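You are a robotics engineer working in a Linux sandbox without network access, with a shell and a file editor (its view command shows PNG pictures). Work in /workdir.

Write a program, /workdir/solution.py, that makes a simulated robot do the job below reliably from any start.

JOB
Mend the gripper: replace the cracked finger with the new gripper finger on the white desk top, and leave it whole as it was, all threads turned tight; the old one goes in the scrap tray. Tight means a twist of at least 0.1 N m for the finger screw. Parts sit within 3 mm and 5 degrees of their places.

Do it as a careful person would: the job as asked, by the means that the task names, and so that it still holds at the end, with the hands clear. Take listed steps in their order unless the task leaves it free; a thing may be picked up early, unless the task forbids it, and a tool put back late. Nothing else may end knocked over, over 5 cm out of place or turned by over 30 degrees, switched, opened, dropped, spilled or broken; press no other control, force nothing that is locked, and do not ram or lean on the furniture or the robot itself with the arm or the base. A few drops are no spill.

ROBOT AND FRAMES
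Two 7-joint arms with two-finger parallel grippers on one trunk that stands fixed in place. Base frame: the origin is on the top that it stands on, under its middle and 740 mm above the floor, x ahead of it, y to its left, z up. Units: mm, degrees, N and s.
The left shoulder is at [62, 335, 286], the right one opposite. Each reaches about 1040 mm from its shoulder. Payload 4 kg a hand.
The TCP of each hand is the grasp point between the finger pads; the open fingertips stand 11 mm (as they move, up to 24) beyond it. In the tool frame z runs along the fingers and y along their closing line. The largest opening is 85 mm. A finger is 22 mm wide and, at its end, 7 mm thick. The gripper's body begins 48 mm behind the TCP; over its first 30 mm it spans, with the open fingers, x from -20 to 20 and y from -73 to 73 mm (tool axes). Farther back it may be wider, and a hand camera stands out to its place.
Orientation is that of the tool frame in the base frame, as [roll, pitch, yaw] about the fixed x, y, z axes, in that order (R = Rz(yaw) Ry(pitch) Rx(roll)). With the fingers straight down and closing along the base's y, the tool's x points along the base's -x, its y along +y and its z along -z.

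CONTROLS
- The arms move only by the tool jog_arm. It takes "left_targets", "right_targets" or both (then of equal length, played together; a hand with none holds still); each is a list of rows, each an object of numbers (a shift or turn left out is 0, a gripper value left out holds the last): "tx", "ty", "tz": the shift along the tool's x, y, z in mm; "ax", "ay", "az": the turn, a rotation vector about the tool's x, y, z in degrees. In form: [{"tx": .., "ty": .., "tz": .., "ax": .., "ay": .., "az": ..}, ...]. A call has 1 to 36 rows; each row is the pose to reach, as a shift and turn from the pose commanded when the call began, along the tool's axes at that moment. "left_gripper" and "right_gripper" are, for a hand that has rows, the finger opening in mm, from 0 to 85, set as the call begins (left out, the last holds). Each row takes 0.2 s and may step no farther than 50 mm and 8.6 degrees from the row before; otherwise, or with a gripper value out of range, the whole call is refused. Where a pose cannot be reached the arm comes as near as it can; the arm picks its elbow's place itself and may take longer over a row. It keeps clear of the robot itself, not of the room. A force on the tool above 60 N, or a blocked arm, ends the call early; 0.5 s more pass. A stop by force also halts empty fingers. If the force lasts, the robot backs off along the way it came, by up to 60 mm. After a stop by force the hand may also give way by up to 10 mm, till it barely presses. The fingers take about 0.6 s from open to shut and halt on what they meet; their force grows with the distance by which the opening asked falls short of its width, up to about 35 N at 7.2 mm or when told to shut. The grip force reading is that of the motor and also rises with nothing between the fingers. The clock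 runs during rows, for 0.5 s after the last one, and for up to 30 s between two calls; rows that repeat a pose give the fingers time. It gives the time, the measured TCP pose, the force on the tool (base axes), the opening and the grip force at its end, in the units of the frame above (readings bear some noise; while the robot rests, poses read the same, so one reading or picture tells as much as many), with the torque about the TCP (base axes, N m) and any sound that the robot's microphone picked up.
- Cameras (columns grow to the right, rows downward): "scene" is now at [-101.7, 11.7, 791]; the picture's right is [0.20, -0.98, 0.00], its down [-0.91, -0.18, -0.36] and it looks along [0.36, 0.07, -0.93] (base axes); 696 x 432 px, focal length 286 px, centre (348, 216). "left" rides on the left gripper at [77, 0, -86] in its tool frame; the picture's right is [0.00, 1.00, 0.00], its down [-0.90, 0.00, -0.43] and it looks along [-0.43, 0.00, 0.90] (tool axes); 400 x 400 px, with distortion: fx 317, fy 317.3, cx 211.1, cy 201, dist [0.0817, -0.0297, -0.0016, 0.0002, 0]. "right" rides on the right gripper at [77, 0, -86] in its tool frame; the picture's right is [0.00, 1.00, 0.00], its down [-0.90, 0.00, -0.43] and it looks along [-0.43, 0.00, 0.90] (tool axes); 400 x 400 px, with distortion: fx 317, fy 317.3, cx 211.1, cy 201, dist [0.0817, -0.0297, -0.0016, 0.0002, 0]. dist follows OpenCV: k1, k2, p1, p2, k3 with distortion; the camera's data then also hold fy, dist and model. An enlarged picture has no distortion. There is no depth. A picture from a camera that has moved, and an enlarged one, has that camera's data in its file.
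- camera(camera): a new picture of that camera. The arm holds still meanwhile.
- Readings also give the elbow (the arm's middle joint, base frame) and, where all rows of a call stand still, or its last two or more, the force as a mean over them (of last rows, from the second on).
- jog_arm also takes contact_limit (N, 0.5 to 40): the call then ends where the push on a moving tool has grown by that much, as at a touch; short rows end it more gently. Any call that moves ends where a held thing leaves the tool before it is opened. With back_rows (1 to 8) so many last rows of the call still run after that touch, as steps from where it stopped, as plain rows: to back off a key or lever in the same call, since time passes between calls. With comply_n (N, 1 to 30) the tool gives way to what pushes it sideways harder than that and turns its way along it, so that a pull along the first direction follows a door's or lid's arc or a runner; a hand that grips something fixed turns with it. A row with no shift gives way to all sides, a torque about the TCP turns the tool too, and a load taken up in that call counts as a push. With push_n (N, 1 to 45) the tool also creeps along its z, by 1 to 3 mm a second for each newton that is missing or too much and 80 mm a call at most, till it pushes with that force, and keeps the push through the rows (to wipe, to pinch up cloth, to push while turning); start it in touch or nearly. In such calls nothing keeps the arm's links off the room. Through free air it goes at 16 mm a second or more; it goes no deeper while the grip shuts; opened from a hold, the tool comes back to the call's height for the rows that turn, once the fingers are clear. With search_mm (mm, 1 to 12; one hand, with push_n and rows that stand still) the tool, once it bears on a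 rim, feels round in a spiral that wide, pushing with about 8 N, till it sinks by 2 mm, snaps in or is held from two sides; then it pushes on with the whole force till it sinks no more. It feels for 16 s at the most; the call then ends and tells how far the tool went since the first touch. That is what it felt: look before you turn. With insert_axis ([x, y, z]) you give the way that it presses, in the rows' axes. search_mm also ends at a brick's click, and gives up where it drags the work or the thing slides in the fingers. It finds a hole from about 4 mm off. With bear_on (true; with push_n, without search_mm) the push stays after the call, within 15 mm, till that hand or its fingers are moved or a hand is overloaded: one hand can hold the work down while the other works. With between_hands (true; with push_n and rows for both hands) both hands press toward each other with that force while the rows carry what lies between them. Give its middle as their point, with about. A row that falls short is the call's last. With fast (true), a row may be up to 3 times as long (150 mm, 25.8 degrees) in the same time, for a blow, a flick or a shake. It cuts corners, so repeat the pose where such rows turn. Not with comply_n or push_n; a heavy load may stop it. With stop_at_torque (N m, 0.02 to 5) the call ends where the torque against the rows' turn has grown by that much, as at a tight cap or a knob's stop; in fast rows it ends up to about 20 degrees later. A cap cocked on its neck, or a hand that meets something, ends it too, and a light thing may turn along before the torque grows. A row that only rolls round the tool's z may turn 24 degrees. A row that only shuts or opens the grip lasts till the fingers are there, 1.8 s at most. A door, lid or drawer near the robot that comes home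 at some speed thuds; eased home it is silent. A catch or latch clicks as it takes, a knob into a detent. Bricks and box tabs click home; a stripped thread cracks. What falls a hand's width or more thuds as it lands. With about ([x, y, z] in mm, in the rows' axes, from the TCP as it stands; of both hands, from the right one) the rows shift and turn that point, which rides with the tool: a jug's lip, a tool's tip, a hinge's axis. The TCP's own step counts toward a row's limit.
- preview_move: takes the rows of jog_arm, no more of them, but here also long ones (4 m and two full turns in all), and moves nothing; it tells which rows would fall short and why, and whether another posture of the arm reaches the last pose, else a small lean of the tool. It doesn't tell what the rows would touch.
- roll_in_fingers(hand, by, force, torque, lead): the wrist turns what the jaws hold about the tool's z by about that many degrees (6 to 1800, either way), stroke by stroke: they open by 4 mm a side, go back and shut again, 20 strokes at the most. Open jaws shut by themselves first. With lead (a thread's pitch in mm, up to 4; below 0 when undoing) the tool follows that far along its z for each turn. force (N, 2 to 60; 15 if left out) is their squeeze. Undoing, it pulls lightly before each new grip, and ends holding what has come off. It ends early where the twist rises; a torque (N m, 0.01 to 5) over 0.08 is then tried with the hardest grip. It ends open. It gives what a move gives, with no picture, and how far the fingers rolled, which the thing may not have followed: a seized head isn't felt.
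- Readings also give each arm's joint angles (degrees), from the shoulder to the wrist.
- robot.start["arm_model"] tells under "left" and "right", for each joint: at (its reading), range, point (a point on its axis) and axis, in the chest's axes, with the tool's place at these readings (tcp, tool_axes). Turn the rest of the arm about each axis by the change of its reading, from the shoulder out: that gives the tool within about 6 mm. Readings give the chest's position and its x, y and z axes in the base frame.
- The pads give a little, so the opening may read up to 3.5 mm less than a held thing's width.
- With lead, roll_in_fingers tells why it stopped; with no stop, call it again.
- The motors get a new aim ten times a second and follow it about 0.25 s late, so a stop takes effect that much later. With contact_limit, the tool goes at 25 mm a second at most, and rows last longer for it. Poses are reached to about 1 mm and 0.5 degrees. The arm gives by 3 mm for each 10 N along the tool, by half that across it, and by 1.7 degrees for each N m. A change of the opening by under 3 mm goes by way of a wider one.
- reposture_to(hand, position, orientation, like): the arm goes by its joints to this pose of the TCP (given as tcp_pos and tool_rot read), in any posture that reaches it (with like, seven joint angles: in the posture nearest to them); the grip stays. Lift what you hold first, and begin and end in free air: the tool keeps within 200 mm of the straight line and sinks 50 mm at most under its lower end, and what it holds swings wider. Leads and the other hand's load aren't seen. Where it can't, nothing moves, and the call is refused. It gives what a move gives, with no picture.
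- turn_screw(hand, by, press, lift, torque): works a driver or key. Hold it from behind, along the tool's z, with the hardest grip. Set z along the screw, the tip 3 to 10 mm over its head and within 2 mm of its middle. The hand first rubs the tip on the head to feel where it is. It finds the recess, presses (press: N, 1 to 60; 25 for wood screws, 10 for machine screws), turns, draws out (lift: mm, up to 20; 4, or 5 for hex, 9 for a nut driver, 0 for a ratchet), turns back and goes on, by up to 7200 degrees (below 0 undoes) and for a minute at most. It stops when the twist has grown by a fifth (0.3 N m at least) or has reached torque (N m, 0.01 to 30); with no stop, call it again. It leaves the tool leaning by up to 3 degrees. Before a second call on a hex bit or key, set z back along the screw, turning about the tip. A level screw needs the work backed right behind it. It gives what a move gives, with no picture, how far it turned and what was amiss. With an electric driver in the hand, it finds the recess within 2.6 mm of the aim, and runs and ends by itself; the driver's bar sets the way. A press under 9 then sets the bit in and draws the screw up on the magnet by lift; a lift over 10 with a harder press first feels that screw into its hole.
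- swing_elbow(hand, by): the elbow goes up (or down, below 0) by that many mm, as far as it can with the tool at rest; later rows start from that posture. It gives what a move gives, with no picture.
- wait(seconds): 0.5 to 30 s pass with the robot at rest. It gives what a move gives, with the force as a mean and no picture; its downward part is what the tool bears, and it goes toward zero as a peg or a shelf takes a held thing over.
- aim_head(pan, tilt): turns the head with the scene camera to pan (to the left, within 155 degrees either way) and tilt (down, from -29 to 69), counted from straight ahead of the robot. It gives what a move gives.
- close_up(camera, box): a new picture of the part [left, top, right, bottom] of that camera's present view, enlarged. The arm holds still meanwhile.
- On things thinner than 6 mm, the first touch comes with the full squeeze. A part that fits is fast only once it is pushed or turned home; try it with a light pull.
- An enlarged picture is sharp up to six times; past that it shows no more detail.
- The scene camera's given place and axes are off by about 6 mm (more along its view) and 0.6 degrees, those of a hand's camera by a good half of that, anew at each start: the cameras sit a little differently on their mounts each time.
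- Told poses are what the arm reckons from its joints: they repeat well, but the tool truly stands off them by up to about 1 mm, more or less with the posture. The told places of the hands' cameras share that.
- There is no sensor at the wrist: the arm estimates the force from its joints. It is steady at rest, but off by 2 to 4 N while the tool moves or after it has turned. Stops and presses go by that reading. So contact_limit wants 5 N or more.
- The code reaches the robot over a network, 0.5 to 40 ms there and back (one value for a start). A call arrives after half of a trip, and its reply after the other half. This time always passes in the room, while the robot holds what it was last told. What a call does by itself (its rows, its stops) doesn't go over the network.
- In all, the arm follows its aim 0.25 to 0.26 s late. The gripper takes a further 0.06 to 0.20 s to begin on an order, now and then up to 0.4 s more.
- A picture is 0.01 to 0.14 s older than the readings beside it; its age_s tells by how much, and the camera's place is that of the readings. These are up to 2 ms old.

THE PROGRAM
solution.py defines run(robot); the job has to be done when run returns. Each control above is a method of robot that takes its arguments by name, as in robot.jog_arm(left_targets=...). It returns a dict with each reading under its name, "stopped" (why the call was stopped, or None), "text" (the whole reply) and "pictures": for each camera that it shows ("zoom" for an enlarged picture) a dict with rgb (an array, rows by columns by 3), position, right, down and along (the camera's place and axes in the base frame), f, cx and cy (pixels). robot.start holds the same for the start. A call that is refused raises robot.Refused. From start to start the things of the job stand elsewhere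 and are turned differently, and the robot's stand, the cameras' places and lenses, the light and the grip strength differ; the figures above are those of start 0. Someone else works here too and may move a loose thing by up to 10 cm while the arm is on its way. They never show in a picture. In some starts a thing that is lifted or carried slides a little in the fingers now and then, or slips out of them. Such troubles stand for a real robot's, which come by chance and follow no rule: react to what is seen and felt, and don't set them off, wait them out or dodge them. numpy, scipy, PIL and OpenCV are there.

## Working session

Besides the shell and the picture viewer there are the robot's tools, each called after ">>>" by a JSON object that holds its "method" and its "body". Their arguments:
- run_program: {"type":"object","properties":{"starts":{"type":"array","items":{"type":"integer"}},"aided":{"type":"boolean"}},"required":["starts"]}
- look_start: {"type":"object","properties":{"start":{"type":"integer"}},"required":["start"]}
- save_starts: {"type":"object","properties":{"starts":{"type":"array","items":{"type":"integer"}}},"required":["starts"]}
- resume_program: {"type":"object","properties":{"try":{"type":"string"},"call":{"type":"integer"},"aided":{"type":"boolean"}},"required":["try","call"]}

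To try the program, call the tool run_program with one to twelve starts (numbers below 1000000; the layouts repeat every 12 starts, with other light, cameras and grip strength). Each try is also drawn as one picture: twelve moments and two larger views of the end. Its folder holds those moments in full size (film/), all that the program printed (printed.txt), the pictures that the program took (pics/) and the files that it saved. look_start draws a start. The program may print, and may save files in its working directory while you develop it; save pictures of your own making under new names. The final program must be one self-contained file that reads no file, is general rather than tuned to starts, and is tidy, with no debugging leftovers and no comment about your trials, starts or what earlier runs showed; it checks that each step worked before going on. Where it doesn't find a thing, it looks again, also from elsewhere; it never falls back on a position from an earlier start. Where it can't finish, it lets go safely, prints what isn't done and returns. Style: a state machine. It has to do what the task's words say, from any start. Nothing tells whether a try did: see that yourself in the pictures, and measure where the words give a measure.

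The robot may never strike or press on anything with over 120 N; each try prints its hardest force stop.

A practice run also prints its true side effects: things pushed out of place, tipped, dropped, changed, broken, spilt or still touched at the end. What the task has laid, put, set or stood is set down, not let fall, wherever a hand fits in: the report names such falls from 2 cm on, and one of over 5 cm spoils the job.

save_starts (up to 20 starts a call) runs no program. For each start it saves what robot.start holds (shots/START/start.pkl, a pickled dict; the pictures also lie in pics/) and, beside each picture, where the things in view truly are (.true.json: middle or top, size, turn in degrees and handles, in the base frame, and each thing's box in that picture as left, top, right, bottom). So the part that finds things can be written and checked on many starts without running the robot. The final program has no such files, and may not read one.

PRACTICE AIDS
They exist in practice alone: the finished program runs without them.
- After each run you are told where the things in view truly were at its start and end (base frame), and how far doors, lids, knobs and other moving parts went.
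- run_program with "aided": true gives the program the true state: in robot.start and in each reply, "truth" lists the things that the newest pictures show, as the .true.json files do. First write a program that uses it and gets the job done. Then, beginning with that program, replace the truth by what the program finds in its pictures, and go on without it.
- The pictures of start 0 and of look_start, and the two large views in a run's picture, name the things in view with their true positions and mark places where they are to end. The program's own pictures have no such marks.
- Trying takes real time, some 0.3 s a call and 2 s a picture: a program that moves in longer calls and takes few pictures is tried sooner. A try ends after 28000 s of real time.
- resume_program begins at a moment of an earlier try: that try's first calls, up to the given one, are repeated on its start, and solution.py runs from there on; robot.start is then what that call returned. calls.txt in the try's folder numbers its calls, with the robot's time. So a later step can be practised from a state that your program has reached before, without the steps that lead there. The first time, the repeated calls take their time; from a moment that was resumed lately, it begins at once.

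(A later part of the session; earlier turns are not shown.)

```bash
cd /workdir && wc -l src/*.py && cat src/a_geometry.py src/b_motion.py
```

```text
   127 src/a_geometry.py
   440 src/b_motion.py
   447 src/c_vision.py
    88 src/d_parts.py
   337 src/e_bench.py
   287 src/f_driver.py
   422 src/g_job.py
  2148 total
import functools
import itertools
from collections import Counter, namedtuple

import cv2
import numpy as np
from scipy import ndimage
from scipy.optimize import least_squares, minimize
from scipy.sparse.csgraph import dijkstra
from scipy.spatial.transform import Rotation


class Trouble(Exception):
    """A step did not work; the state machine decides what follows."""


class Refusal(Trouble):
    """The robot refused a call, and nothing moved."""


class Blocked(Trouble):
    """An arm has found no way to its aim and stands in free air."""


class Missing(Trouble):
    """A thing has been looked for everywhere in vain."""


class Slip(Trouble):
    """The held thing has left the fingers."""

    def __init__(self, thing, where):
        super().__init__(f"the {thing} has slipped out of the fingers")
        self.thing, self.where = thing, where


class HandNeeded(Exception):
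    """The hand that holds the screwdriver is needed for something else."""


# ---------------------------------------------------------------- geometry
# Poses are 4x4 matrices in the base frame; lengths in mm, angles in degrees.

def frame(position=(0, 0, 0), rotation=None):
    pose = np.eye(4)
    pose[:3, 3] = position
    if rotation is not None:
        pose[:3, :3] = rotation
    return pose


def shift(x=0.0, y=0.0, z=0.0):
    return frame((x, y, z))


def turn(x=0.0, y=0.0, z=0.0):
    return frame(rotation=Rotation.from_rotvec([x, y, z], degrees=True).as_matrix())


def level(position, yaw):
    """An upright frame whose x axis points to the azimuth yaw."""
    return frame(position) @ turn(z=yaw)


def downward(position, azimuth):
    """A tool pose with the fingers straight down and the camera toward azimuth."""
    return level(position, azimuth) @ turn(x=180)


def raised(pose, by):
    return shift(z=by) @ pose


def inverse(pose):
    return np.linalg.inv(pose)


def apply(pose, points):
    return np.asarray(points, float) @ pose[:3, :3].T + pose[:3, 3]


def difference(start, end):
    """Shift and rotation vector from start to end, in the axes of start."""
    step = inverse(start) @ end
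    return step[:3, 3], Rotation.from_matrix(step[:3, :3]).as_rotvec(degrees=True)


def between(start, end, share):
    offset, spin = difference(start, end)
    return start @ frame(offset * share) @ turn(*spin * share)


def norm(vector):
    return np.linalg.norm(vector, axis=-1)


def unit(vector):
    return vector / np.maximum(norm(vector), 1e-9)[..., None]


def heading(vector):
    return float(np.degrees(np.arctan2(vector[1], vector[0])))


def wrap(angle):
    return (angle + 180) % 360 - 180


def distance(first, second):
    """How far two poses stand apart, a degree counting as a millimetre."""
    offset, spin = difference(first, second)
    return norm(offset) + norm(spin)


def balls_along(start, end, count, radius):
    """Rows of (x, y, z, radius) that stand for a rod."""
    return np.c_[np.linspace(start, end, count), np.full(count, radius)]


def moved_balls(pose, balls):
    return np.c_[apply(pose, balls[:, :3]), balls[:, 3]]


def gap_to_boxes(points, boxes):
    """How far each point stands from the nearest of the (pose, half sizes)."""
    return np.min([norm(np.maximum(np.abs(apply(inverse(pose), points)) - half, 0)) for pose, half in boxes], axis=0)


# ---------------------------------------------------------------- the arms and the room

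UPPER_ARM, FOREARM, WRIST_TO_TCP = 421.0, 314.4, 310.0
JOINT_SIGNS = {"left": (-1, 1, 1, 1, 1, 1, 1), "right": (1, 1, -1, 1, -1, 1, -1)}
SWIVELS = np.radians([0, -10, 10, -22, 22, -36, 36, -52, 52])
FINGERTIP = 24.0            # how far the nearly shut fingertips stand beyond the TCP
LOW_ROOM = 275.0            # below this height, unknown things may stand around the work
SHOULDER_ROOM = 405.0       # the robot itself takes up this much to each side
SIDE_ROOM = 620.0           # a work place leaves about this much room to each side of the work
BUSY = 8.0                  # the cost of freeing a hand, in the measure of the postures' costs
PARKINGS = [(-7, 320, 430), (0, 240, 430), (30, 260, 430), (30, 190, 430), (60, 250, 430), (60, 190, 430),
            (90, 240, 430), (0, 200, 590), (30, 170, 590), (150, 190, 430)]     # bearing outward, reach and height
NOTHING = np.zeros((0, 4))
CELL = 5.0                  # of the maps of the ground
GROUND = np.stack(np.meshgrid(np.arange(-400, 900, CELL), np.arange(-800, 800, CELL), [0], indexing="ij"), -1)[:, :, 0]
HAND_BALLS = np.vstack([
    balls_along((0, 0, -310), (0, 0, -190), 4, 46), balls_along((0, 0, -160), (0, 0, -100), 3, 41),
    balls_along((56, -24, -142), (56, 24, -142), 2, 28), [[88, 0, -93, 23], [-34, 0, -98, 25]],
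    balls_along((0, -18, -60), (0, 18, -60), 2, 22), balls_along((0, -56, -76), (0, 56, -76), 2, 15)])
BODY = 8 + len(HAND_BALLS)  # so many balls stand for an arm and its hand; those of fingers and load follow
MAST_BALLS = balls_along((0, 0, 113), (-150, 0, 790), 24, 22)
MAST_BOXES = [(level((0, 0, 25), 0), (48, 48, 25)), (level((0, 0, 72), 0), (34, 34, 23)),
              (level((-6, 0, 105), 0), (84, 26, 10))]


def spin_matrices(axis, angles):
    cos, sin = np.cos(angles), np.sin(angles)
    first, second = (0, 1) if axis == 2 else (2, 0)
    matrices = np.zeros(angles.shape + (3, 3))
    matrices[..., axis, axis] = 1
    matrices[..., first, first] = matrices[..., second, second] = cos
    matrices[..., second, first], matrices[..., first, second] = sin, -sin
    return matrices


def zyz_branches(matrices):
    """Both sets of z-y-z angles of each rotation, stacked on the last axis but one."""
    middle = np.arccos(np.clip(matrices[..., 2, 2], -1, 1))
    first = np.arctan2(matrices[..., 1, 2], matrices[..., 0, 2])
    last = np.arctan2(matrices[..., 2, 1], -matrices[..., 2, 0])
    return np.stack([np.stack([first, middle, last], -1),
                     np.stack([first + np.pi, -middle, last + np.pi], -1)], -2)


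class Arm:
    """Shoulder-elbow-wrist model of an arm, close enough to choose postures and paths."""

    def __init__(self, name, start):
        model = start["arm_model"][name]
        self.shoulder = np.array(start["chest position"]) + (*model["point"][0][:2], 0)
        self.limits = np.array(model["range"], float)
        self.signs = np.array(JOINT_SIGNS[name])
        self.column = balls_along((*self.shoulder[:2], 20), self.shoulder, 8, 52)
        self.upright = balls_along(self.shoulder, self.shoulder + (0, 0, UPPER_ARM), 10, 52)    # when parked

    def postures(self, poses):
        """Joint angles [pose, option, 7] for each elbow place and branch of the shoulder; NaN out of reach."""
        rotations = poses[:, None, :3, :3]
        line = poses[:, None, :3, 3] - WRIST_TO_TCP * rotations[..., 2] - self.shoulder
        length, along = norm(line)[..., None], unit(line)
        ahead = (UPPER_ARM ** 2 - FOREARM ** 2 + length ** 2) / (2 * length)
        radius = np.sqrt(np.maximum(UPPER_ARM ** 2 - ahead ** 2, 1.0))
        up = unit((0, 0, 1) - along * along[..., 2:])
        aside = np.cos(SWIVELS)[:, None] * up + np.sin(SWIVELS)[:, None] * np.cross(along, up)
        elbow = ahead * along + radius * aside
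        upper, fore = unit(elbow), unit(line - elbow)
        hinge = unit(np.cross(upper, fore))
        at_elbow = np.stack([np.cross(hinge, upper), hinge, upper], -1)
        bend = np.arccos(np.clip((upper * fore).sum(-1), -1, 1))
        at_wrist = at_elbow @ spin_matrices(1, bend)
        joints = np.empty(bend.shape + (2, 7))
        joints[..., :3] = zyz_branches(at_elbow)
        joints[..., 3] = bend[..., None]
        joints[..., 4:] = zyz_branches(at_wrist.swapaxes(-1, -2) @ (rotations * (-1, -1, 1)))[..., :1, :]
        joints = wrap(np.degrees(joints) * self.signs).reshape(len(poses), -1, 7)
        joints[np.abs(ahead[:, 0, 0]) >= UPPER_ARM] = np.nan
        return joints

    def skeleton(self, joints):
        """Elbow, wrist, TCP and tool axes at these joint angles."""
        angles = np.radians(joints * self.signs)
        chain = list(itertools.accumulate(
            (spin_matrices(2 - i % 2, angles[..., i]) for i in range(7)), np.matmul))
        elbow = self.shoulder + UPPER_ARM * chain[2][..., 2]
        wrist = elbow + FOREARM * chain[4][..., 2]
        return elbow, wrist, wrist + WRIST_TO_TCP * chain[6][..., 2], chain[6] * (-1, -1, 1)

    def balls(self, joints, tool_balls):
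        """Centres [..., n, 3] and radii of the balls that stand for the moving arm and its tool."""
        elbow, wrist, tcp, axes = self.skeleton(joints)
        links = [self.shoulder + (elbow - self.shoulder) * s for s in (0.45, 0.65, 0.85, 1)]
        links += [elbow + (wrist - elbow) * s for s in (0.2, 0.4, 0.6, 0.8)]
        tool = tcp[..., None, :] + tool_balls[:, :3] @ axes.swapaxes(-1, -2)
        return np.concatenate([np.stack(links, -2), tool], -2), np.r_[[50] * 8, tool_balls[:, 3]]

    def strain(self, joints):
        """A cost that grows toward the ends of the joints' ranges and toward a straight elbow or wrist."""
        share = (joints - self.limits.mean(1)) / (np.diff(self.limits)[:, 0] / 2)
        within = ((joints > self.limits[:, 0] + 4) & (joints < self.limits[:, 1] - 4)).all(-1)
        straight = (np.maximum(35 - joints[..., [3, 5]], 0) / 12) ** 2
        return np.where(within, 3 * (share ** 10).sum(-1) + (0.5 * share[..., [2, 4]] ** 2 + straight).sum(-1), np.inf)


def look_up(ground_map, points):
    """The values of a map of the ground under these points."""
    cells = (np.asarray(points)[..., None, :2] - GROUND[0, 0, :2]) / CELL
    return ndimage.map_coordinates(ground_map, np.moveaxis(cells, -1, 0), order=1, mode="nearest")[..., 0]


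class Room:
    """What the arms must keep off: the desk, the mast, the known things and all unknown ground."""

    def __init__(self):
        self.things = {}                                # name -> list of (pose, half sizes)
        self.middle = None                              # of the work
        self.remote = np.full(GROUND.shape[:2], 1e4)    # map of how far it is to the ground that the work takes up
        self.bare = np.zeros(GROUND.shape[:2])          # map of how far around the desk has been seen bare

    @property
    def sides(self):
        """Beyond these, a wall may stand."""
        right, left = (0, 0) if self.middle is None else (self.middle[1] - SIDE_ROOM, self.middle[1] + SIDE_ROOM)
        return min(right, -SHOULDER_ROOM), max(left, SHOULDER_ROOM)

    def claim(self, things, margin=0.0):
        """Counts the ground within the outline of these things, less a margin, as taken up by the work."""
        corners = np.vstack([apply(pose, np.array(list(itertools.product((-1, 1), repeat=3))) * half)
                             for thing in things for pose, half in self.things[thing]])
        normals = np.array([turn(z=angle)[:3, 0] for angle in range(0, 360, 15)]).T
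        self.remote = np.minimum(self.remote, (GROUND @ normals - (corners @ normals).max(0)).max(-1) + margin)

    def knows(self, point):
        """Whether the point lies among the work or on bare desk, and so not on some other thing."""
        around = point + np.array([turn(z=angle)[:3, 0] * reach for angle in range(0, 360, 30) for reach in (20, 40, 60)])
        return look_up(self.remote, point) < 40 or look_up(self.bare, around).max() > 45

    def boxes(self, but=()):
        return MAST_BOXES + [box for name, boxes in self.things.items() if name not in but for box in boxes]

    def clearance(self, centres, radii, balls, near=()):
        """The least gap between each set of balls and the room; fingers and load may touch the near things."""
        height = centres[..., 2]
        gap = np.max([height - LOW_ROOM, 0.9 * (95 + 0.45 * height - look_up(self.remote, centres)),
                      look_up(self.bare, centres) - 8], axis=0)
        gap[..., :BODY] = np.minimum(gap, height)[..., :BODY]
        gap = np.minimum(gap, np.minimum(centres[..., 1] - self.sides[0], self.sides[1] - centres[..., 1]))
        gap = np.minimum(gap, gap_to_boxes(centres, self.boxes(but=near)))
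        if near:
            gap[..., :BODY] = np.minimum(gap[..., :BODY], gap_to_boxes(centres[..., :BODY, :], self.boxes()))
        squares = (centres ** 2).sum(-1)[..., None] - 2 * centres @ balls[:, :3].T + (balls[:, :3] ** 2).sum(-1)
        gap = np.minimum(gap, (np.sqrt(np.maximum(squares, 0)) - balls[:, 3]).min(-1))
        return (gap - radii).min(-1)


class Link:
    """The robot's controls, with the newest readings."""

    def __init__(self, robot):
        self.robot = robot
        self.readings = dict(robot.start)

    def call(self, control, **arguments):
        try:
            reply = getattr(self.robot, control)(**arguments)
        except self.robot.Refused as refusal:
            raise Refusal(f"{control} was refused: {refusal}") from None
        self.readings.update(reply)
        return reply


class Hand:
    """One arm with its gripper: straight moves, touches and checked travel."""

    def __init__(self, name, link, room):
        self.name, self.link, self.room = name, link, room
        self.arm = Arm(name, link.robot.start)
        side = np.sign(self.arm.shoulder[1])
        self.parkings = [level((*self.arm.shoulder[:2], height), side * outward) @ downward((reach, 0, 0), 0)
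                         for outward, reach, height in PARKINGS]
        self.home = self.parkings[0]
        self.other = None
        self.held, self.grasp = None, None          # the held part's name, and how it is held
        self.stopover = None                        # where it is to be put down on its way, if anywhere
        self.aim = self.pose                        # the pose last commanded
        self.shunned = []                           # poses that could not be reached, or showed nothing

    def reading(self, what):
        return np.array(self.link.readings[f"{self.name}_{what}"], float)

    @property
    def pose(self):
        axes = Rotation.from_euler("xyz", self.reading("tool_rot"), degrees=True).as_matrix()
        return frame(self.reading("tcp_pos"), axes)

    @property
    def opening(self):
        return float(self.reading("opening"))

    @property
    def joints(self):
        return self.reading("joint angles")

    @property
    def load(self):
        return load_of(self.held, self.grasp) if self.held else NOTHING

    @property
    def busy(self):
        """What it costs to free this hand for other work."""
        return BUSY if self.held else 0.0

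    # planning

    def tool_balls(self, opening=None, load=None):
        half = (self.opening if opening is None else opening) / 2
        finger = [(x, half + 3, z, 5.5) for x in (-6, 6) for z in (16, 0)]
        finger += [(0, half + 18, -26, 14), (0, half / 2 + 37, -52, 14)]
        fingers = [(x, side * y, z, radius) for side in (-1, 1) for x, y, z, radius in finger]
        return np.vstack([HAND_BALLS, fingers, self.load if load is None else load])

    def body(self, joints=None, opening=None, load=None):
        """The balls of the arm and its tool in one or more postures."""
        centres, radii = self.arm.balls(self.joints if joints is None else joints, self.tool_balls(opening, load))
        return np.c_[centres.reshape(-1, 3), np.resize(radii, centres.size // 3)]

    def clearance(self, joints, tool_balls, others, near=()):
        """Gap to the room and to the other arm's balls; to the own column for all but the upper arm."""
        centres, radii = self.arm.balls(joints, tool_balls)
        balls = np.vstack([MAST_BALLS, self.other.arm.column, others])
        own = norm(centres[..., 8:, None, :] - self.arm.column[:, :3]) - self.arm.column[:, 3]
        return np.minimum(self.room.clearance(centres, radii, balls, near), (own.min(-1) - radii[8:]).min(-1))

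    def elbow_room(self, joints):
        """The gap between the arm's two long links and all else."""
        centres, radii = self.arm.balls(joints, HAND_BALLS)
        return self.room.clearance(centres[:8], radii[:8], np.vstack([MAST_BALLS, self.other.arm.column, self.other.body()]))

    def plan(self, poses, opening=None, load=None, near=(), others=None):
        """Cost and joint angles of the best posture for all these poses, with the other arm parked."""
        joints = self.arm.postures(np.array(poses))
        cost = self.arm.strain(joints).max(0) + np.repeat(SWIVELS ** 2 * 2, 2)
        cost[(np.abs(np.diff(joints, axis=0)) > 150).any((0, 2))] = np.inf
        usable = np.isfinite(cost)
        if usable.any():
            others = self.other.arm.upright if others is None else others
            gap = self.clearance(joints[:, usable], self.tool_balls(opening, load), others, near).min(0)
            cost[usable] += np.where(gap > 2, (np.maximum(30 - gap, 0) / 14) ** 2, np.inf)
        best = int(np.argmin(cost))
        return cost[best] + 4 * sum(distance(poses[0], pose) < 35 for pose in self.shunned), joints[:, best]

    # straight moves

    def check_loads(self):
        for hand in (self, self.other):
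            if hand.held and hand.opening < 3:
                thing, hand.held = hand.held, None
                raise Slip(thing, hand.pose[:3, 3])

    def play(self, poses, grip=None, **options):
        """Passes through the poses, a row each; returns why it stopped, or None."""
        for first in range(0, len(poses), 36):
            part = poses[first:first + 36]
            rows = [dict(zip(("tx", "ty", "tz", "ax", "ay", "az"), map(float, np.r_[difference(self.aim, pose)])))
                    for pose in part]
            if grip is not None:
                options[f"{self.name}_gripper"] = float(grip)
            reply = self.link.call("jog_arm", **{f"{self.name}_targets": rows}, **options)
            short = "out of reach" in reply["text"]
            self.aim = self.pose if reply["stopped"] or short else part[-1]
            self.check_loads()
            if short:
                raise Trouble(f"the {self.name} hand fell short of its aim")
            if reply["stopped"]:
                return reply["stopped"]
        return None

    def line(self, target, step=45.0):
        offset, spin = difference(self.aim, target)
        count = max(1, int(np.ceil(max(norm(offset) / step, norm(spin) / 8.3))))
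        return [between(self.aim, target, (i + 1) / count) for i in range(count)]

    def move(self, target, grip=None, step=45.0, **options):
        """A straight move through free air."""
        stopped = self.play(self.line(target, step), grip, **options)
        if stopped:
            raise Trouble(f"the {self.name} hand was stopped: {stopped}")

    def touch(self, target, force, step=3.0):
        """Moves slowly toward the target; tells whether something was met on the way."""
        return self.play(self.line(target, step), contact_limit=force) is not None

    def press(self, target, limit=14.0):
        """Leans toward a target just inside a surface; returns by how much the hand stays short of it."""
        way = unit(target[:3, 3] - self.aim[:3, 3])
        self.touch(target, limit)
        return float((target[:3, 3] - self.pose[:3, 3]) @ way)

    def feel(self, target, step=2.0):
        """Moves slowly toward the target until the hand bears on something; tells whether it does."""
        ahead = frame(2.5 * unit(target[:3, 3] - self.aim[:3, 3]))
        while self.touch(target, 3 * step, step):
            if self.press(ahead @ self.pose) > 1.4:
                return True
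            if (target[:3, 3] - self.aim[:3, 3]) @ ahead[:3, 3] <= 0:
                break
        return False

    def take(self, thing, grasp, stopover=None):
        """Shuts the fingers on a part, and checks its width."""
        self.play([self.aim], 0)
        found = self.opening
        if abs(found - grasp.width) > 2 + 0.17 * grasp.width:
            self.release(max(grasp.opening, min(found + 10, 85)))
            raise Trouble(f"the {self.name} hand shut to {found:.0f} mm and has not got the {thing}")
        self.held, self.grasp, self.stopover = thing, grasp, stopover

    def release(self, opening=None):
        self.held = None
        self.play([self.aim], opening or self.grasp.opening)

    def lift(self):
        self.move(raised(self.aim, 16), step=8)
        self.move(raised(self.aim, 64), step=22)

    def set_down(self, at):
        """Lowers the held part to about this pose of the tool until it bears, and lets it go."""
        self.move(raised(at, 15), step=25)
        self.feel(raised(at, -8))
        self.move(raised(self.pose, -0.5))
        self.release()

    def back_off(self):
        """Gets clear of whatever the hand has been working at."""
        self.aim = self.pose
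        if not self.held and self.opening < 3:
            self.release(20)
        target = raised(self.aim, 50) if self.held else self.aim @ shift(z=-80)
        hemmed_in = self.clearance(self.joints, self.tool_balls(), self.other.body()) < 15
        if hemmed_in and np.nanmin(self.arm.strain(self.arm.postures(target[None]))) < 10:
            self.move(target, step=20)

    # travel by the joints

    def reposture(self, target, joints):
        """One leg by the joints; tells whether the robot agreed to it."""
        angles = Rotation.from_matrix(target[:3, :3]).as_euler("xyz", degrees=True)
        try:
            reply = self.link.call("reposture_to", hand=self.name, position=target[:3, 3].tolist(),
                                   orientation=angles.tolist(), like=joints.tolist())
        except Refusal:
            return False
        self.aim = self.pose if reply["stopped"] else target
        self.check_loads()
        if reply["stopped"]:
            raise Trouble(f"the {self.name} hand was stopped: {reply['stopped']}")
        return True

    def leg_cost(self, start, end, others):
        """The cost of going straight by the joints between two postures; infinite if unsafe."""
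        path = np.linspace(start, end, 21)
        tcp = self.arm.skeleton(path)[2]
        bulge = norm(tcp - np.linspace(tcp[0], tcp[-1], 21)).max()
        if bulge > 170 or tcp[:, 2].min() < tcp[[0, -1], 2].min() - 35:
            return np.inf
        gaps = self.clearance(path, self.tool_balls(), others)
        wanted = np.minimum(np.minimum(gaps[0] - 3 + 0.15 * norm(tcp - tcp[0]),
                                       gaps[-1] - 3 + 0.15 * norm(tcp - tcp[-1])), 35)
        lack = np.maximum(wanted - gaps, 0).max()
        return np.inf if lack > 20 else 25 + np.abs(end - start).max() + lack ** 2 + 2 * bulge * bool(self.held)

    def waypoints(self, start, goal, others):
        """Clear poses on and above the way between two postures, each with a posture to match."""
        wishes = [(self.home, start), (self.home, goal)]
        ends = self.arm.skeleton(np.array([start, goal]))[2]
        for like, point in zip(np.linspace(start, goal, 5)[1:-1], np.linspace(*ends, 5)[1:-1]):
            wishes.append((frame(point, self.arm.skeleton(like)[3]), like))
        for share in (0, 0.5, 1):
            like = start + share * (goal - start)
            pose = frame(*self.arm.skeleton(like)[2:])
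            inward = (*unit(self.home[:2, 3] - pose[:2, 3]), 0)
            wishes += [(frame(np.multiply(inward, across) + (0, 0, up)) @ pose, like)
                       for across, up in ((0, 80), (0, 170), (90, 120), (150, 260))]
        for pose, like in wishes:
            options = self.arm.postures(pose[None])[0]
            cost = self.arm.strain(options) + np.nan_to_num(norm(options - like)) / 30
            best = options[np.argmin(cost)]
            if np.isfinite(cost.min()) and self.clearance(best, self.tool_balls(), others) > 25:
                yield pose, best

    def travel(self, target, joints):
        """Goes by the joints to a pose in free air, by way of higher poses where need be."""
        others = self.other.body()
        stops = [(self.pose, self.joints), (target, joints)] + list(self.waypoints(self.joints, joints, others))
        costs = np.zeros((len(stops), len(stops)))
        for i, k in itertools.combinations(range(len(stops)), 2):
            costs[i, k] = costs[k, i] = self.leg_cost(stops[i][1], stops[k][1], others)
        here = refusals = 0
        while here != 1:
            following = dijkstra(costs, indices=1, return_predecessors=True)[1][here]
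            if following < 0 or refusals > 3:
                self.shunned.append(target)
                self.other.shunned.append(self.other.pose)
                raise Blocked(f"no clear way for the {self.name} arm")
            if self.reposture(*stops[following]):
                here = following
            else:
                costs[here, following] = costs[following, here] = np.inf
                refusals += following == 1

    def gap_to(self, balls, joints=None):
        own = self.body(joints)
        return (norm(own[:, None, :3] - balls[:, :3]) - own[:, None, 3] - balls[:, 3]).min()

    def park(self, away_from):
        """Goes to the parking place that keeps best out of the way of these balls.

        A hand that holds something stays over the desk, abreast of the work, and moves no more than it must."""
        def cost(option):
            pose, (effort, (joints,)) = option
            if not np.isfinite(effort):
                return np.inf
            if self.held:
                effort += ((pose[0, 3] - self.room.middle[0]) / 90) ** 2 + 5 * (distance(self.pose, pose) > 10)
            gap = self.gap_to(away_from, joints)
            return (effort + (max(150 - gap, 0) / 35) ** 2 + max(50 - gap, 0) / 5 + norm(joints - self.joints) / 200
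                    + (pose[2, 3] + max(self.arm.shoulder[0] - pose[0, 3], 0) * 3) / 30)

        poses = [raised(pose, 40 if self.held else 0) for pose in self.parkings]
        best = min(((pose, self.plan([pose], others=NOTHING)) for pose in poses), key=cost)
        if not np.isfinite(cost(best)):
            raise Blocked(f"no place to park the {self.name} arm")
        pose, (_, (joints,)) = best
        if distance(self.pose, pose) > 10:
            self.travel(pose, joints)

    def go(self, target, postures):
        """Travels to the first of the planned postures, once the other arm is out of the way of them all."""
        self.other.park(self.body(np.vstack([postures, np.linspace(self.joints, postures[0], 4)])))
        self.travel(target, postures[0])
```

```bash
cd /workdir && cat dev/q2.py dev/mk.sh dev/mkdev.sh && diff -u dev/src_049/b_motion.py src/b_motion.py | head -300
```

```text
# offline walk through the travels of a whole job: where the parked hand goes, and the legs
exec(open('/workdir/dev/p3.py').read().split("def row")[0])
def fake(b):
    def rep(self,target,joints):
        path=self.arm.skeleton(np.linspace(self.joints,joints,11))[2]
        if self.held: LOG.append((self.held[:6],path[-1].round().astype(int).tolist(),'xmax %d'%path[:,0].max(),int(norm(np.diff(path,axis=0)).sum())))
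        put(self,target,joints); return True
    Hand.reposture=rep
def put(h,pose,joints):
    r=h.link.readings; r[h.name+'_joint angles']=joints; r[h.name+'_tcp_pos']=pose[:3,3]; r[h.name+'_tool_rot']=Rotation.from_matrix(pose[:3,:3]).as_euler('xyz',degrees=True); h.aim=pose
def row(k):
    global LOG; LOG=[]
    J,b=bench_for(k); d=J.driver; fake(b)
    def op(h,o): b.link.readings[h.name+'_opening']=o
    p=best(grab(b,J.pick_driver)(b.places['screwdriver'])); pk=p.hand; w=pk.other; d.home=b.places['screwdriver']; b.room.things.pop('screwdriver')
    put(pk,p.poses[2],p.joints[2]); pk.held='screwdriver'; pk.grasp=p.detail; op(pk,27)
    neck,rear=d.meeting(pk,pk.grasp); pk.go(neck.poses[1],neck.joints[1:]); op(w,55); w.travel(rear.poses[0],rear.joints[0]); put(w,rear.poses[1],rear.joints[1]); pk.held=None; w.held='screwdriver'; w.grasp=d.rear_grasp; op(w,33); put(pk,neck.poses[0],neck.joints[0]); op(pk,46)
    LOG.append('|hover'); wk=cheapest(d.work_options(w),''); w.go(wk.poses[0],wk.joints); put(w,wk.poses[1],wk.joints[1])
    LOG.append('|old'); o=best(grab(b,J.take_old_finger)(b.places['seat'])); h=o.hand; h.go(o.poses[0],o.joints); put(h,o.poses[2],o.joints[2])
    place=min(J.tray_places(b.places['tray']),key=lambda c:c[0]+way_down(h,c[1],o.detail,['old finger']).cost)[1]
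    h.held='old finger'; h.grasp=o.detail; t=way_down(h,place,o.detail,['old finger']); h.go(t.poses[0],t.joints); h.held=None; put(h,t.poses[2],t.joints[2]); b.note('old finger',place)
    LOG.append('|new'); n=best(J.new_finger_ways(b.places['new finger']))
    if np.isfinite(n.cost):
        h=n.hand; h.go(n.poses[0],n.joints); put(h,n.poses[2],n.joints[2]); b.room.things.pop('new finger'); h.held='new finger'; h.grasp=n.detail; t=way_down(h,b.seats[h],n.detail,['seat']); h.go(t.poses[0],t.joints); h.held=None
    b.room.things.pop('new finger',None); b.note('new finger',b.places['seat'])
    for i in (1,0):
        LOG.append('|screw'); s=best(J.screw_ways(place,i)); h=s.hand; h.go(s.poses[0],s.joints); put(h,s.poses[2],s.joints[2]); h.held='screw'; h.grasp=s.detail; op(h,11); t=J.way_to_seat(h,'screw',s.detail); h.go(t.poses[0],t.joints); h.held=None; J.filled.add(i)
    LOG.append('|hover'); w.go(wk.poses[0],wk.joints); put(w,wk.poses[1],wk.joints[1])
    g=cheapest(d.ways_home(pk),'').detail; neck,rear=d.meeting(pk,g); LOG.append('|back'); w.go(rear.poses[1],rear.joints[1:]); pk.travel(neck.poses[0],neck.joints[0]); put(pk,neck.poses[1],neck.joints[1]); w.held=None; put(w,rear.poses[0],rear.joints[0]); pk.held='screwdriver'; pk.grasp=g
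    t=d.way_home(pk,g); pk.go(t.poses[0],t.joints)
    tot={}
    for l in LOG:
        if not isinstance(l,str): tot[l[0]]=tot.get(l[0],0)+l[3]
    return k,tot,' '.join(l if isinstance(l,str) else '%s%s'%(l[1],l[2][4:]) for l in LOG if isinstance(l,str) or l[0]=='screwd' or len(sys.argv)>1)
def safe(k):
    try: return row(k)
    except Trouble as t: return k,repr(t),LOG
from multiprocessing import Pool
for r in Pool(2).imap(safe,range(12)): print(*r)
#!/bin/bash
# usage: mk.sh extra files... ; builds solution.py from all of src + given files
cd /workdir; cat src/*.py "$@" > solution.py; python3 -m py_compile solution.py
#!/bin/bash
# usage: mkdev.sh [snapshot.pkl|-] [extra files]
cd /workdir; S=$1; shift
echo "" > /tmp/res.py
if [ -n "$S" ] && [ "$S" != "-" ]; then python3 -c "
import base64,zlib;print('RESUME=%r'%base64.b64encode(zlib.compress(open('$S','rb').read())).decode())" > /tmp/res.py; fi
dev/mk.sh dev/dbg.py dev/rec.py dev/snap.py dev/spy.py /tmp/res.py "$@"
--- dev/src_049/b_motion.py	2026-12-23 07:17:48.416457995 +0000
+++ src/b_motion.py	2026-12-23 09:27:05.489247961 +0000
@@ -9,6 +9,8 @@
 SHOULDER_ROOM = 405.0       # the robot itself takes up this much to each side
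 SIDE_ROOM = 620.0           # a work place leaves about this much room to each side of the work
 BUSY = 8.0                  # the cost of freeing a hand, in the measure of the postures' costs
+PARKINGS = [(-7, 320, 430), (0, 240, 430), (30, 260, 430), (30, 190, 430), (60, 250, 430), (60, 190, 430),
+            (90, 240, 430), (0, 200, 590), (30, 170, 590), (150, 190, 430)]     # bearing outward, reach and height
 NOTHING = np.zeros((0, 4))
 CELL = 5.0                  # of the maps of the ground
 GROUND = np.stack(np.meshgrid(np.arange(-400, 900, CELL), np.arange(-800, 800, CELL), [0], indexing="ij"), -1)[:, :, 0]
@@ -174,8 +176,8 @@
         self.name, self.link, self.room = name, link, room
         self.arm = Arm(name, link.robot.start)
         side = np.sign(self.arm.shoulder[1])
-        self.parkings = [level((*self.arm.shoulder[:2], 430), side * outward) @ downward((reach, 0, 0), 0)
-                         for outward, reach in ((-7, 320), (0, 240), (30, 260), (30, 190), (60, 250), (60, 190), (90, 240))]
+        self.parkings = [level((*self.arm.shoulder[:2], height), side * outward) @ downward((reach, 0, 0), 0)
+                         for outward, reach, height in PARKINGS]
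         self.home = self.parkings[0]
         self.other = None
         self.held, self.grasp = None, None          # the held part's name, and how it is held
@@ -358,17 +360,21 @@
         """The cost of going straight by the joints between two postures; infinite if unsafe."""
         path = np.linspace(start, end, 21)
         tcp = self.arm.skeleton(path)[2]
-        if norm(tcp - np.linspace(tcp[0], tcp[-1], 21)).max() > 170 or tcp[:, 2].min() < tcp[[0, -1], 2].min() - 35:
+        bulge = norm(tcp - np.linspace(tcp[0], tcp[-1], 21)).max()
+        if bulge > 170 or tcp[:, 2].min() < tcp[[0, -1], 2].min() - 35:
             return np.inf
         gaps = self.clearance(path, self.tool_balls(), others)
         wanted = np.minimum(np.minimum(gaps[0] - 3 + 0.15 * norm(tcp - tcp[0]),
                                        gaps[-1] - 3 + 0.15 * norm(tcp - tcp[-1])), 35)
         lack = np.maximum(wanted - gaps, 0).max()
-        return np.inf if lack > 20 else 25 + np.abs(end - start).max() + lack ** 2
+        return np.inf if lack > 20 else 25 + np.abs(end - start).max() + lack ** 2 + 2 * bulge * bool(self.held)
 
     def waypoints(self, start, goal, others):
-        """Clear poses above the way between two postures, each with a posture to match."""
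+        """Clear poses on and above the way between two postures, each with a posture to match."""
         wishes = [(self.home, start), (self.home, goal)]
+        ends = self.arm.skeleton(np.array([start, goal]))[2]
+        for like, point in zip(np.linspace(start, goal, 5)[1:-1], np.linspace(*ends, 5)[1:-1]):
+            wishes.append((frame(point, self.arm.skeleton(like)[3]), like))
         for share in (0, 0.5, 1):
             like = start + share * (goal - start)
             pose = frame(*self.arm.skeleton(like)[2:])
@@ -394,6 +400,7 @@
             following = dijkstra(costs, indices=1, return_predecessors=True)[1][here]
             if following < 0 or refusals > 3:
                 self.shunned.append(target)
+                self.other.shunned.append(self.other.pose)
                 raise Blocked(f"no clear way for the {self.name} arm")
             if self.reposture(*stops[following]):
                 here = following
@@ -415,7 +422,9 @@
                 return np.inf
             if self.held:
                 effort += ((pose[0, 3] - self.room.middle[0]) / 90) ** 2 + 5 * (distance(self.pose, pose) > 10)
-            return effort + (max(150 - self.gap_to(away_from, joints), 0) / 35) ** 2 + norm(joints - self.joints) / 200
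+            gap = self.gap_to(away_from, joints)
+            return (effort + (max(150 - gap, 0) / 35) ** 2 + max(50 - gap, 0) / 5 + norm(joints - self.joints) / 200
+                    + (pose[2, 3] + max(self.arm.shoulder[0] - pose[0, 3], 0) * 3) / 30)
 
         poses = [raised(pose, 40 if self.held else 0) for pose in self.parkings]
         best = min(((pose, self.plan([pose], others=NOTHING)) for pose in poses), key=cost)
@@ -427,5 +436,5 @@
 
     def go(self, target, postures):
         """Travels to the first of the planned postures, once the other arm is out of the way of them all."""
-        self.other.park(self.body(np.vstack([postures, np.linspace(self.joints, postures[0], 4)[1:]])))
+        self.other.park(self.body(np.vstack([postures, np.linspace(self.joints, postures[0], 4)])))
         self.travel(target, postures[0])
```

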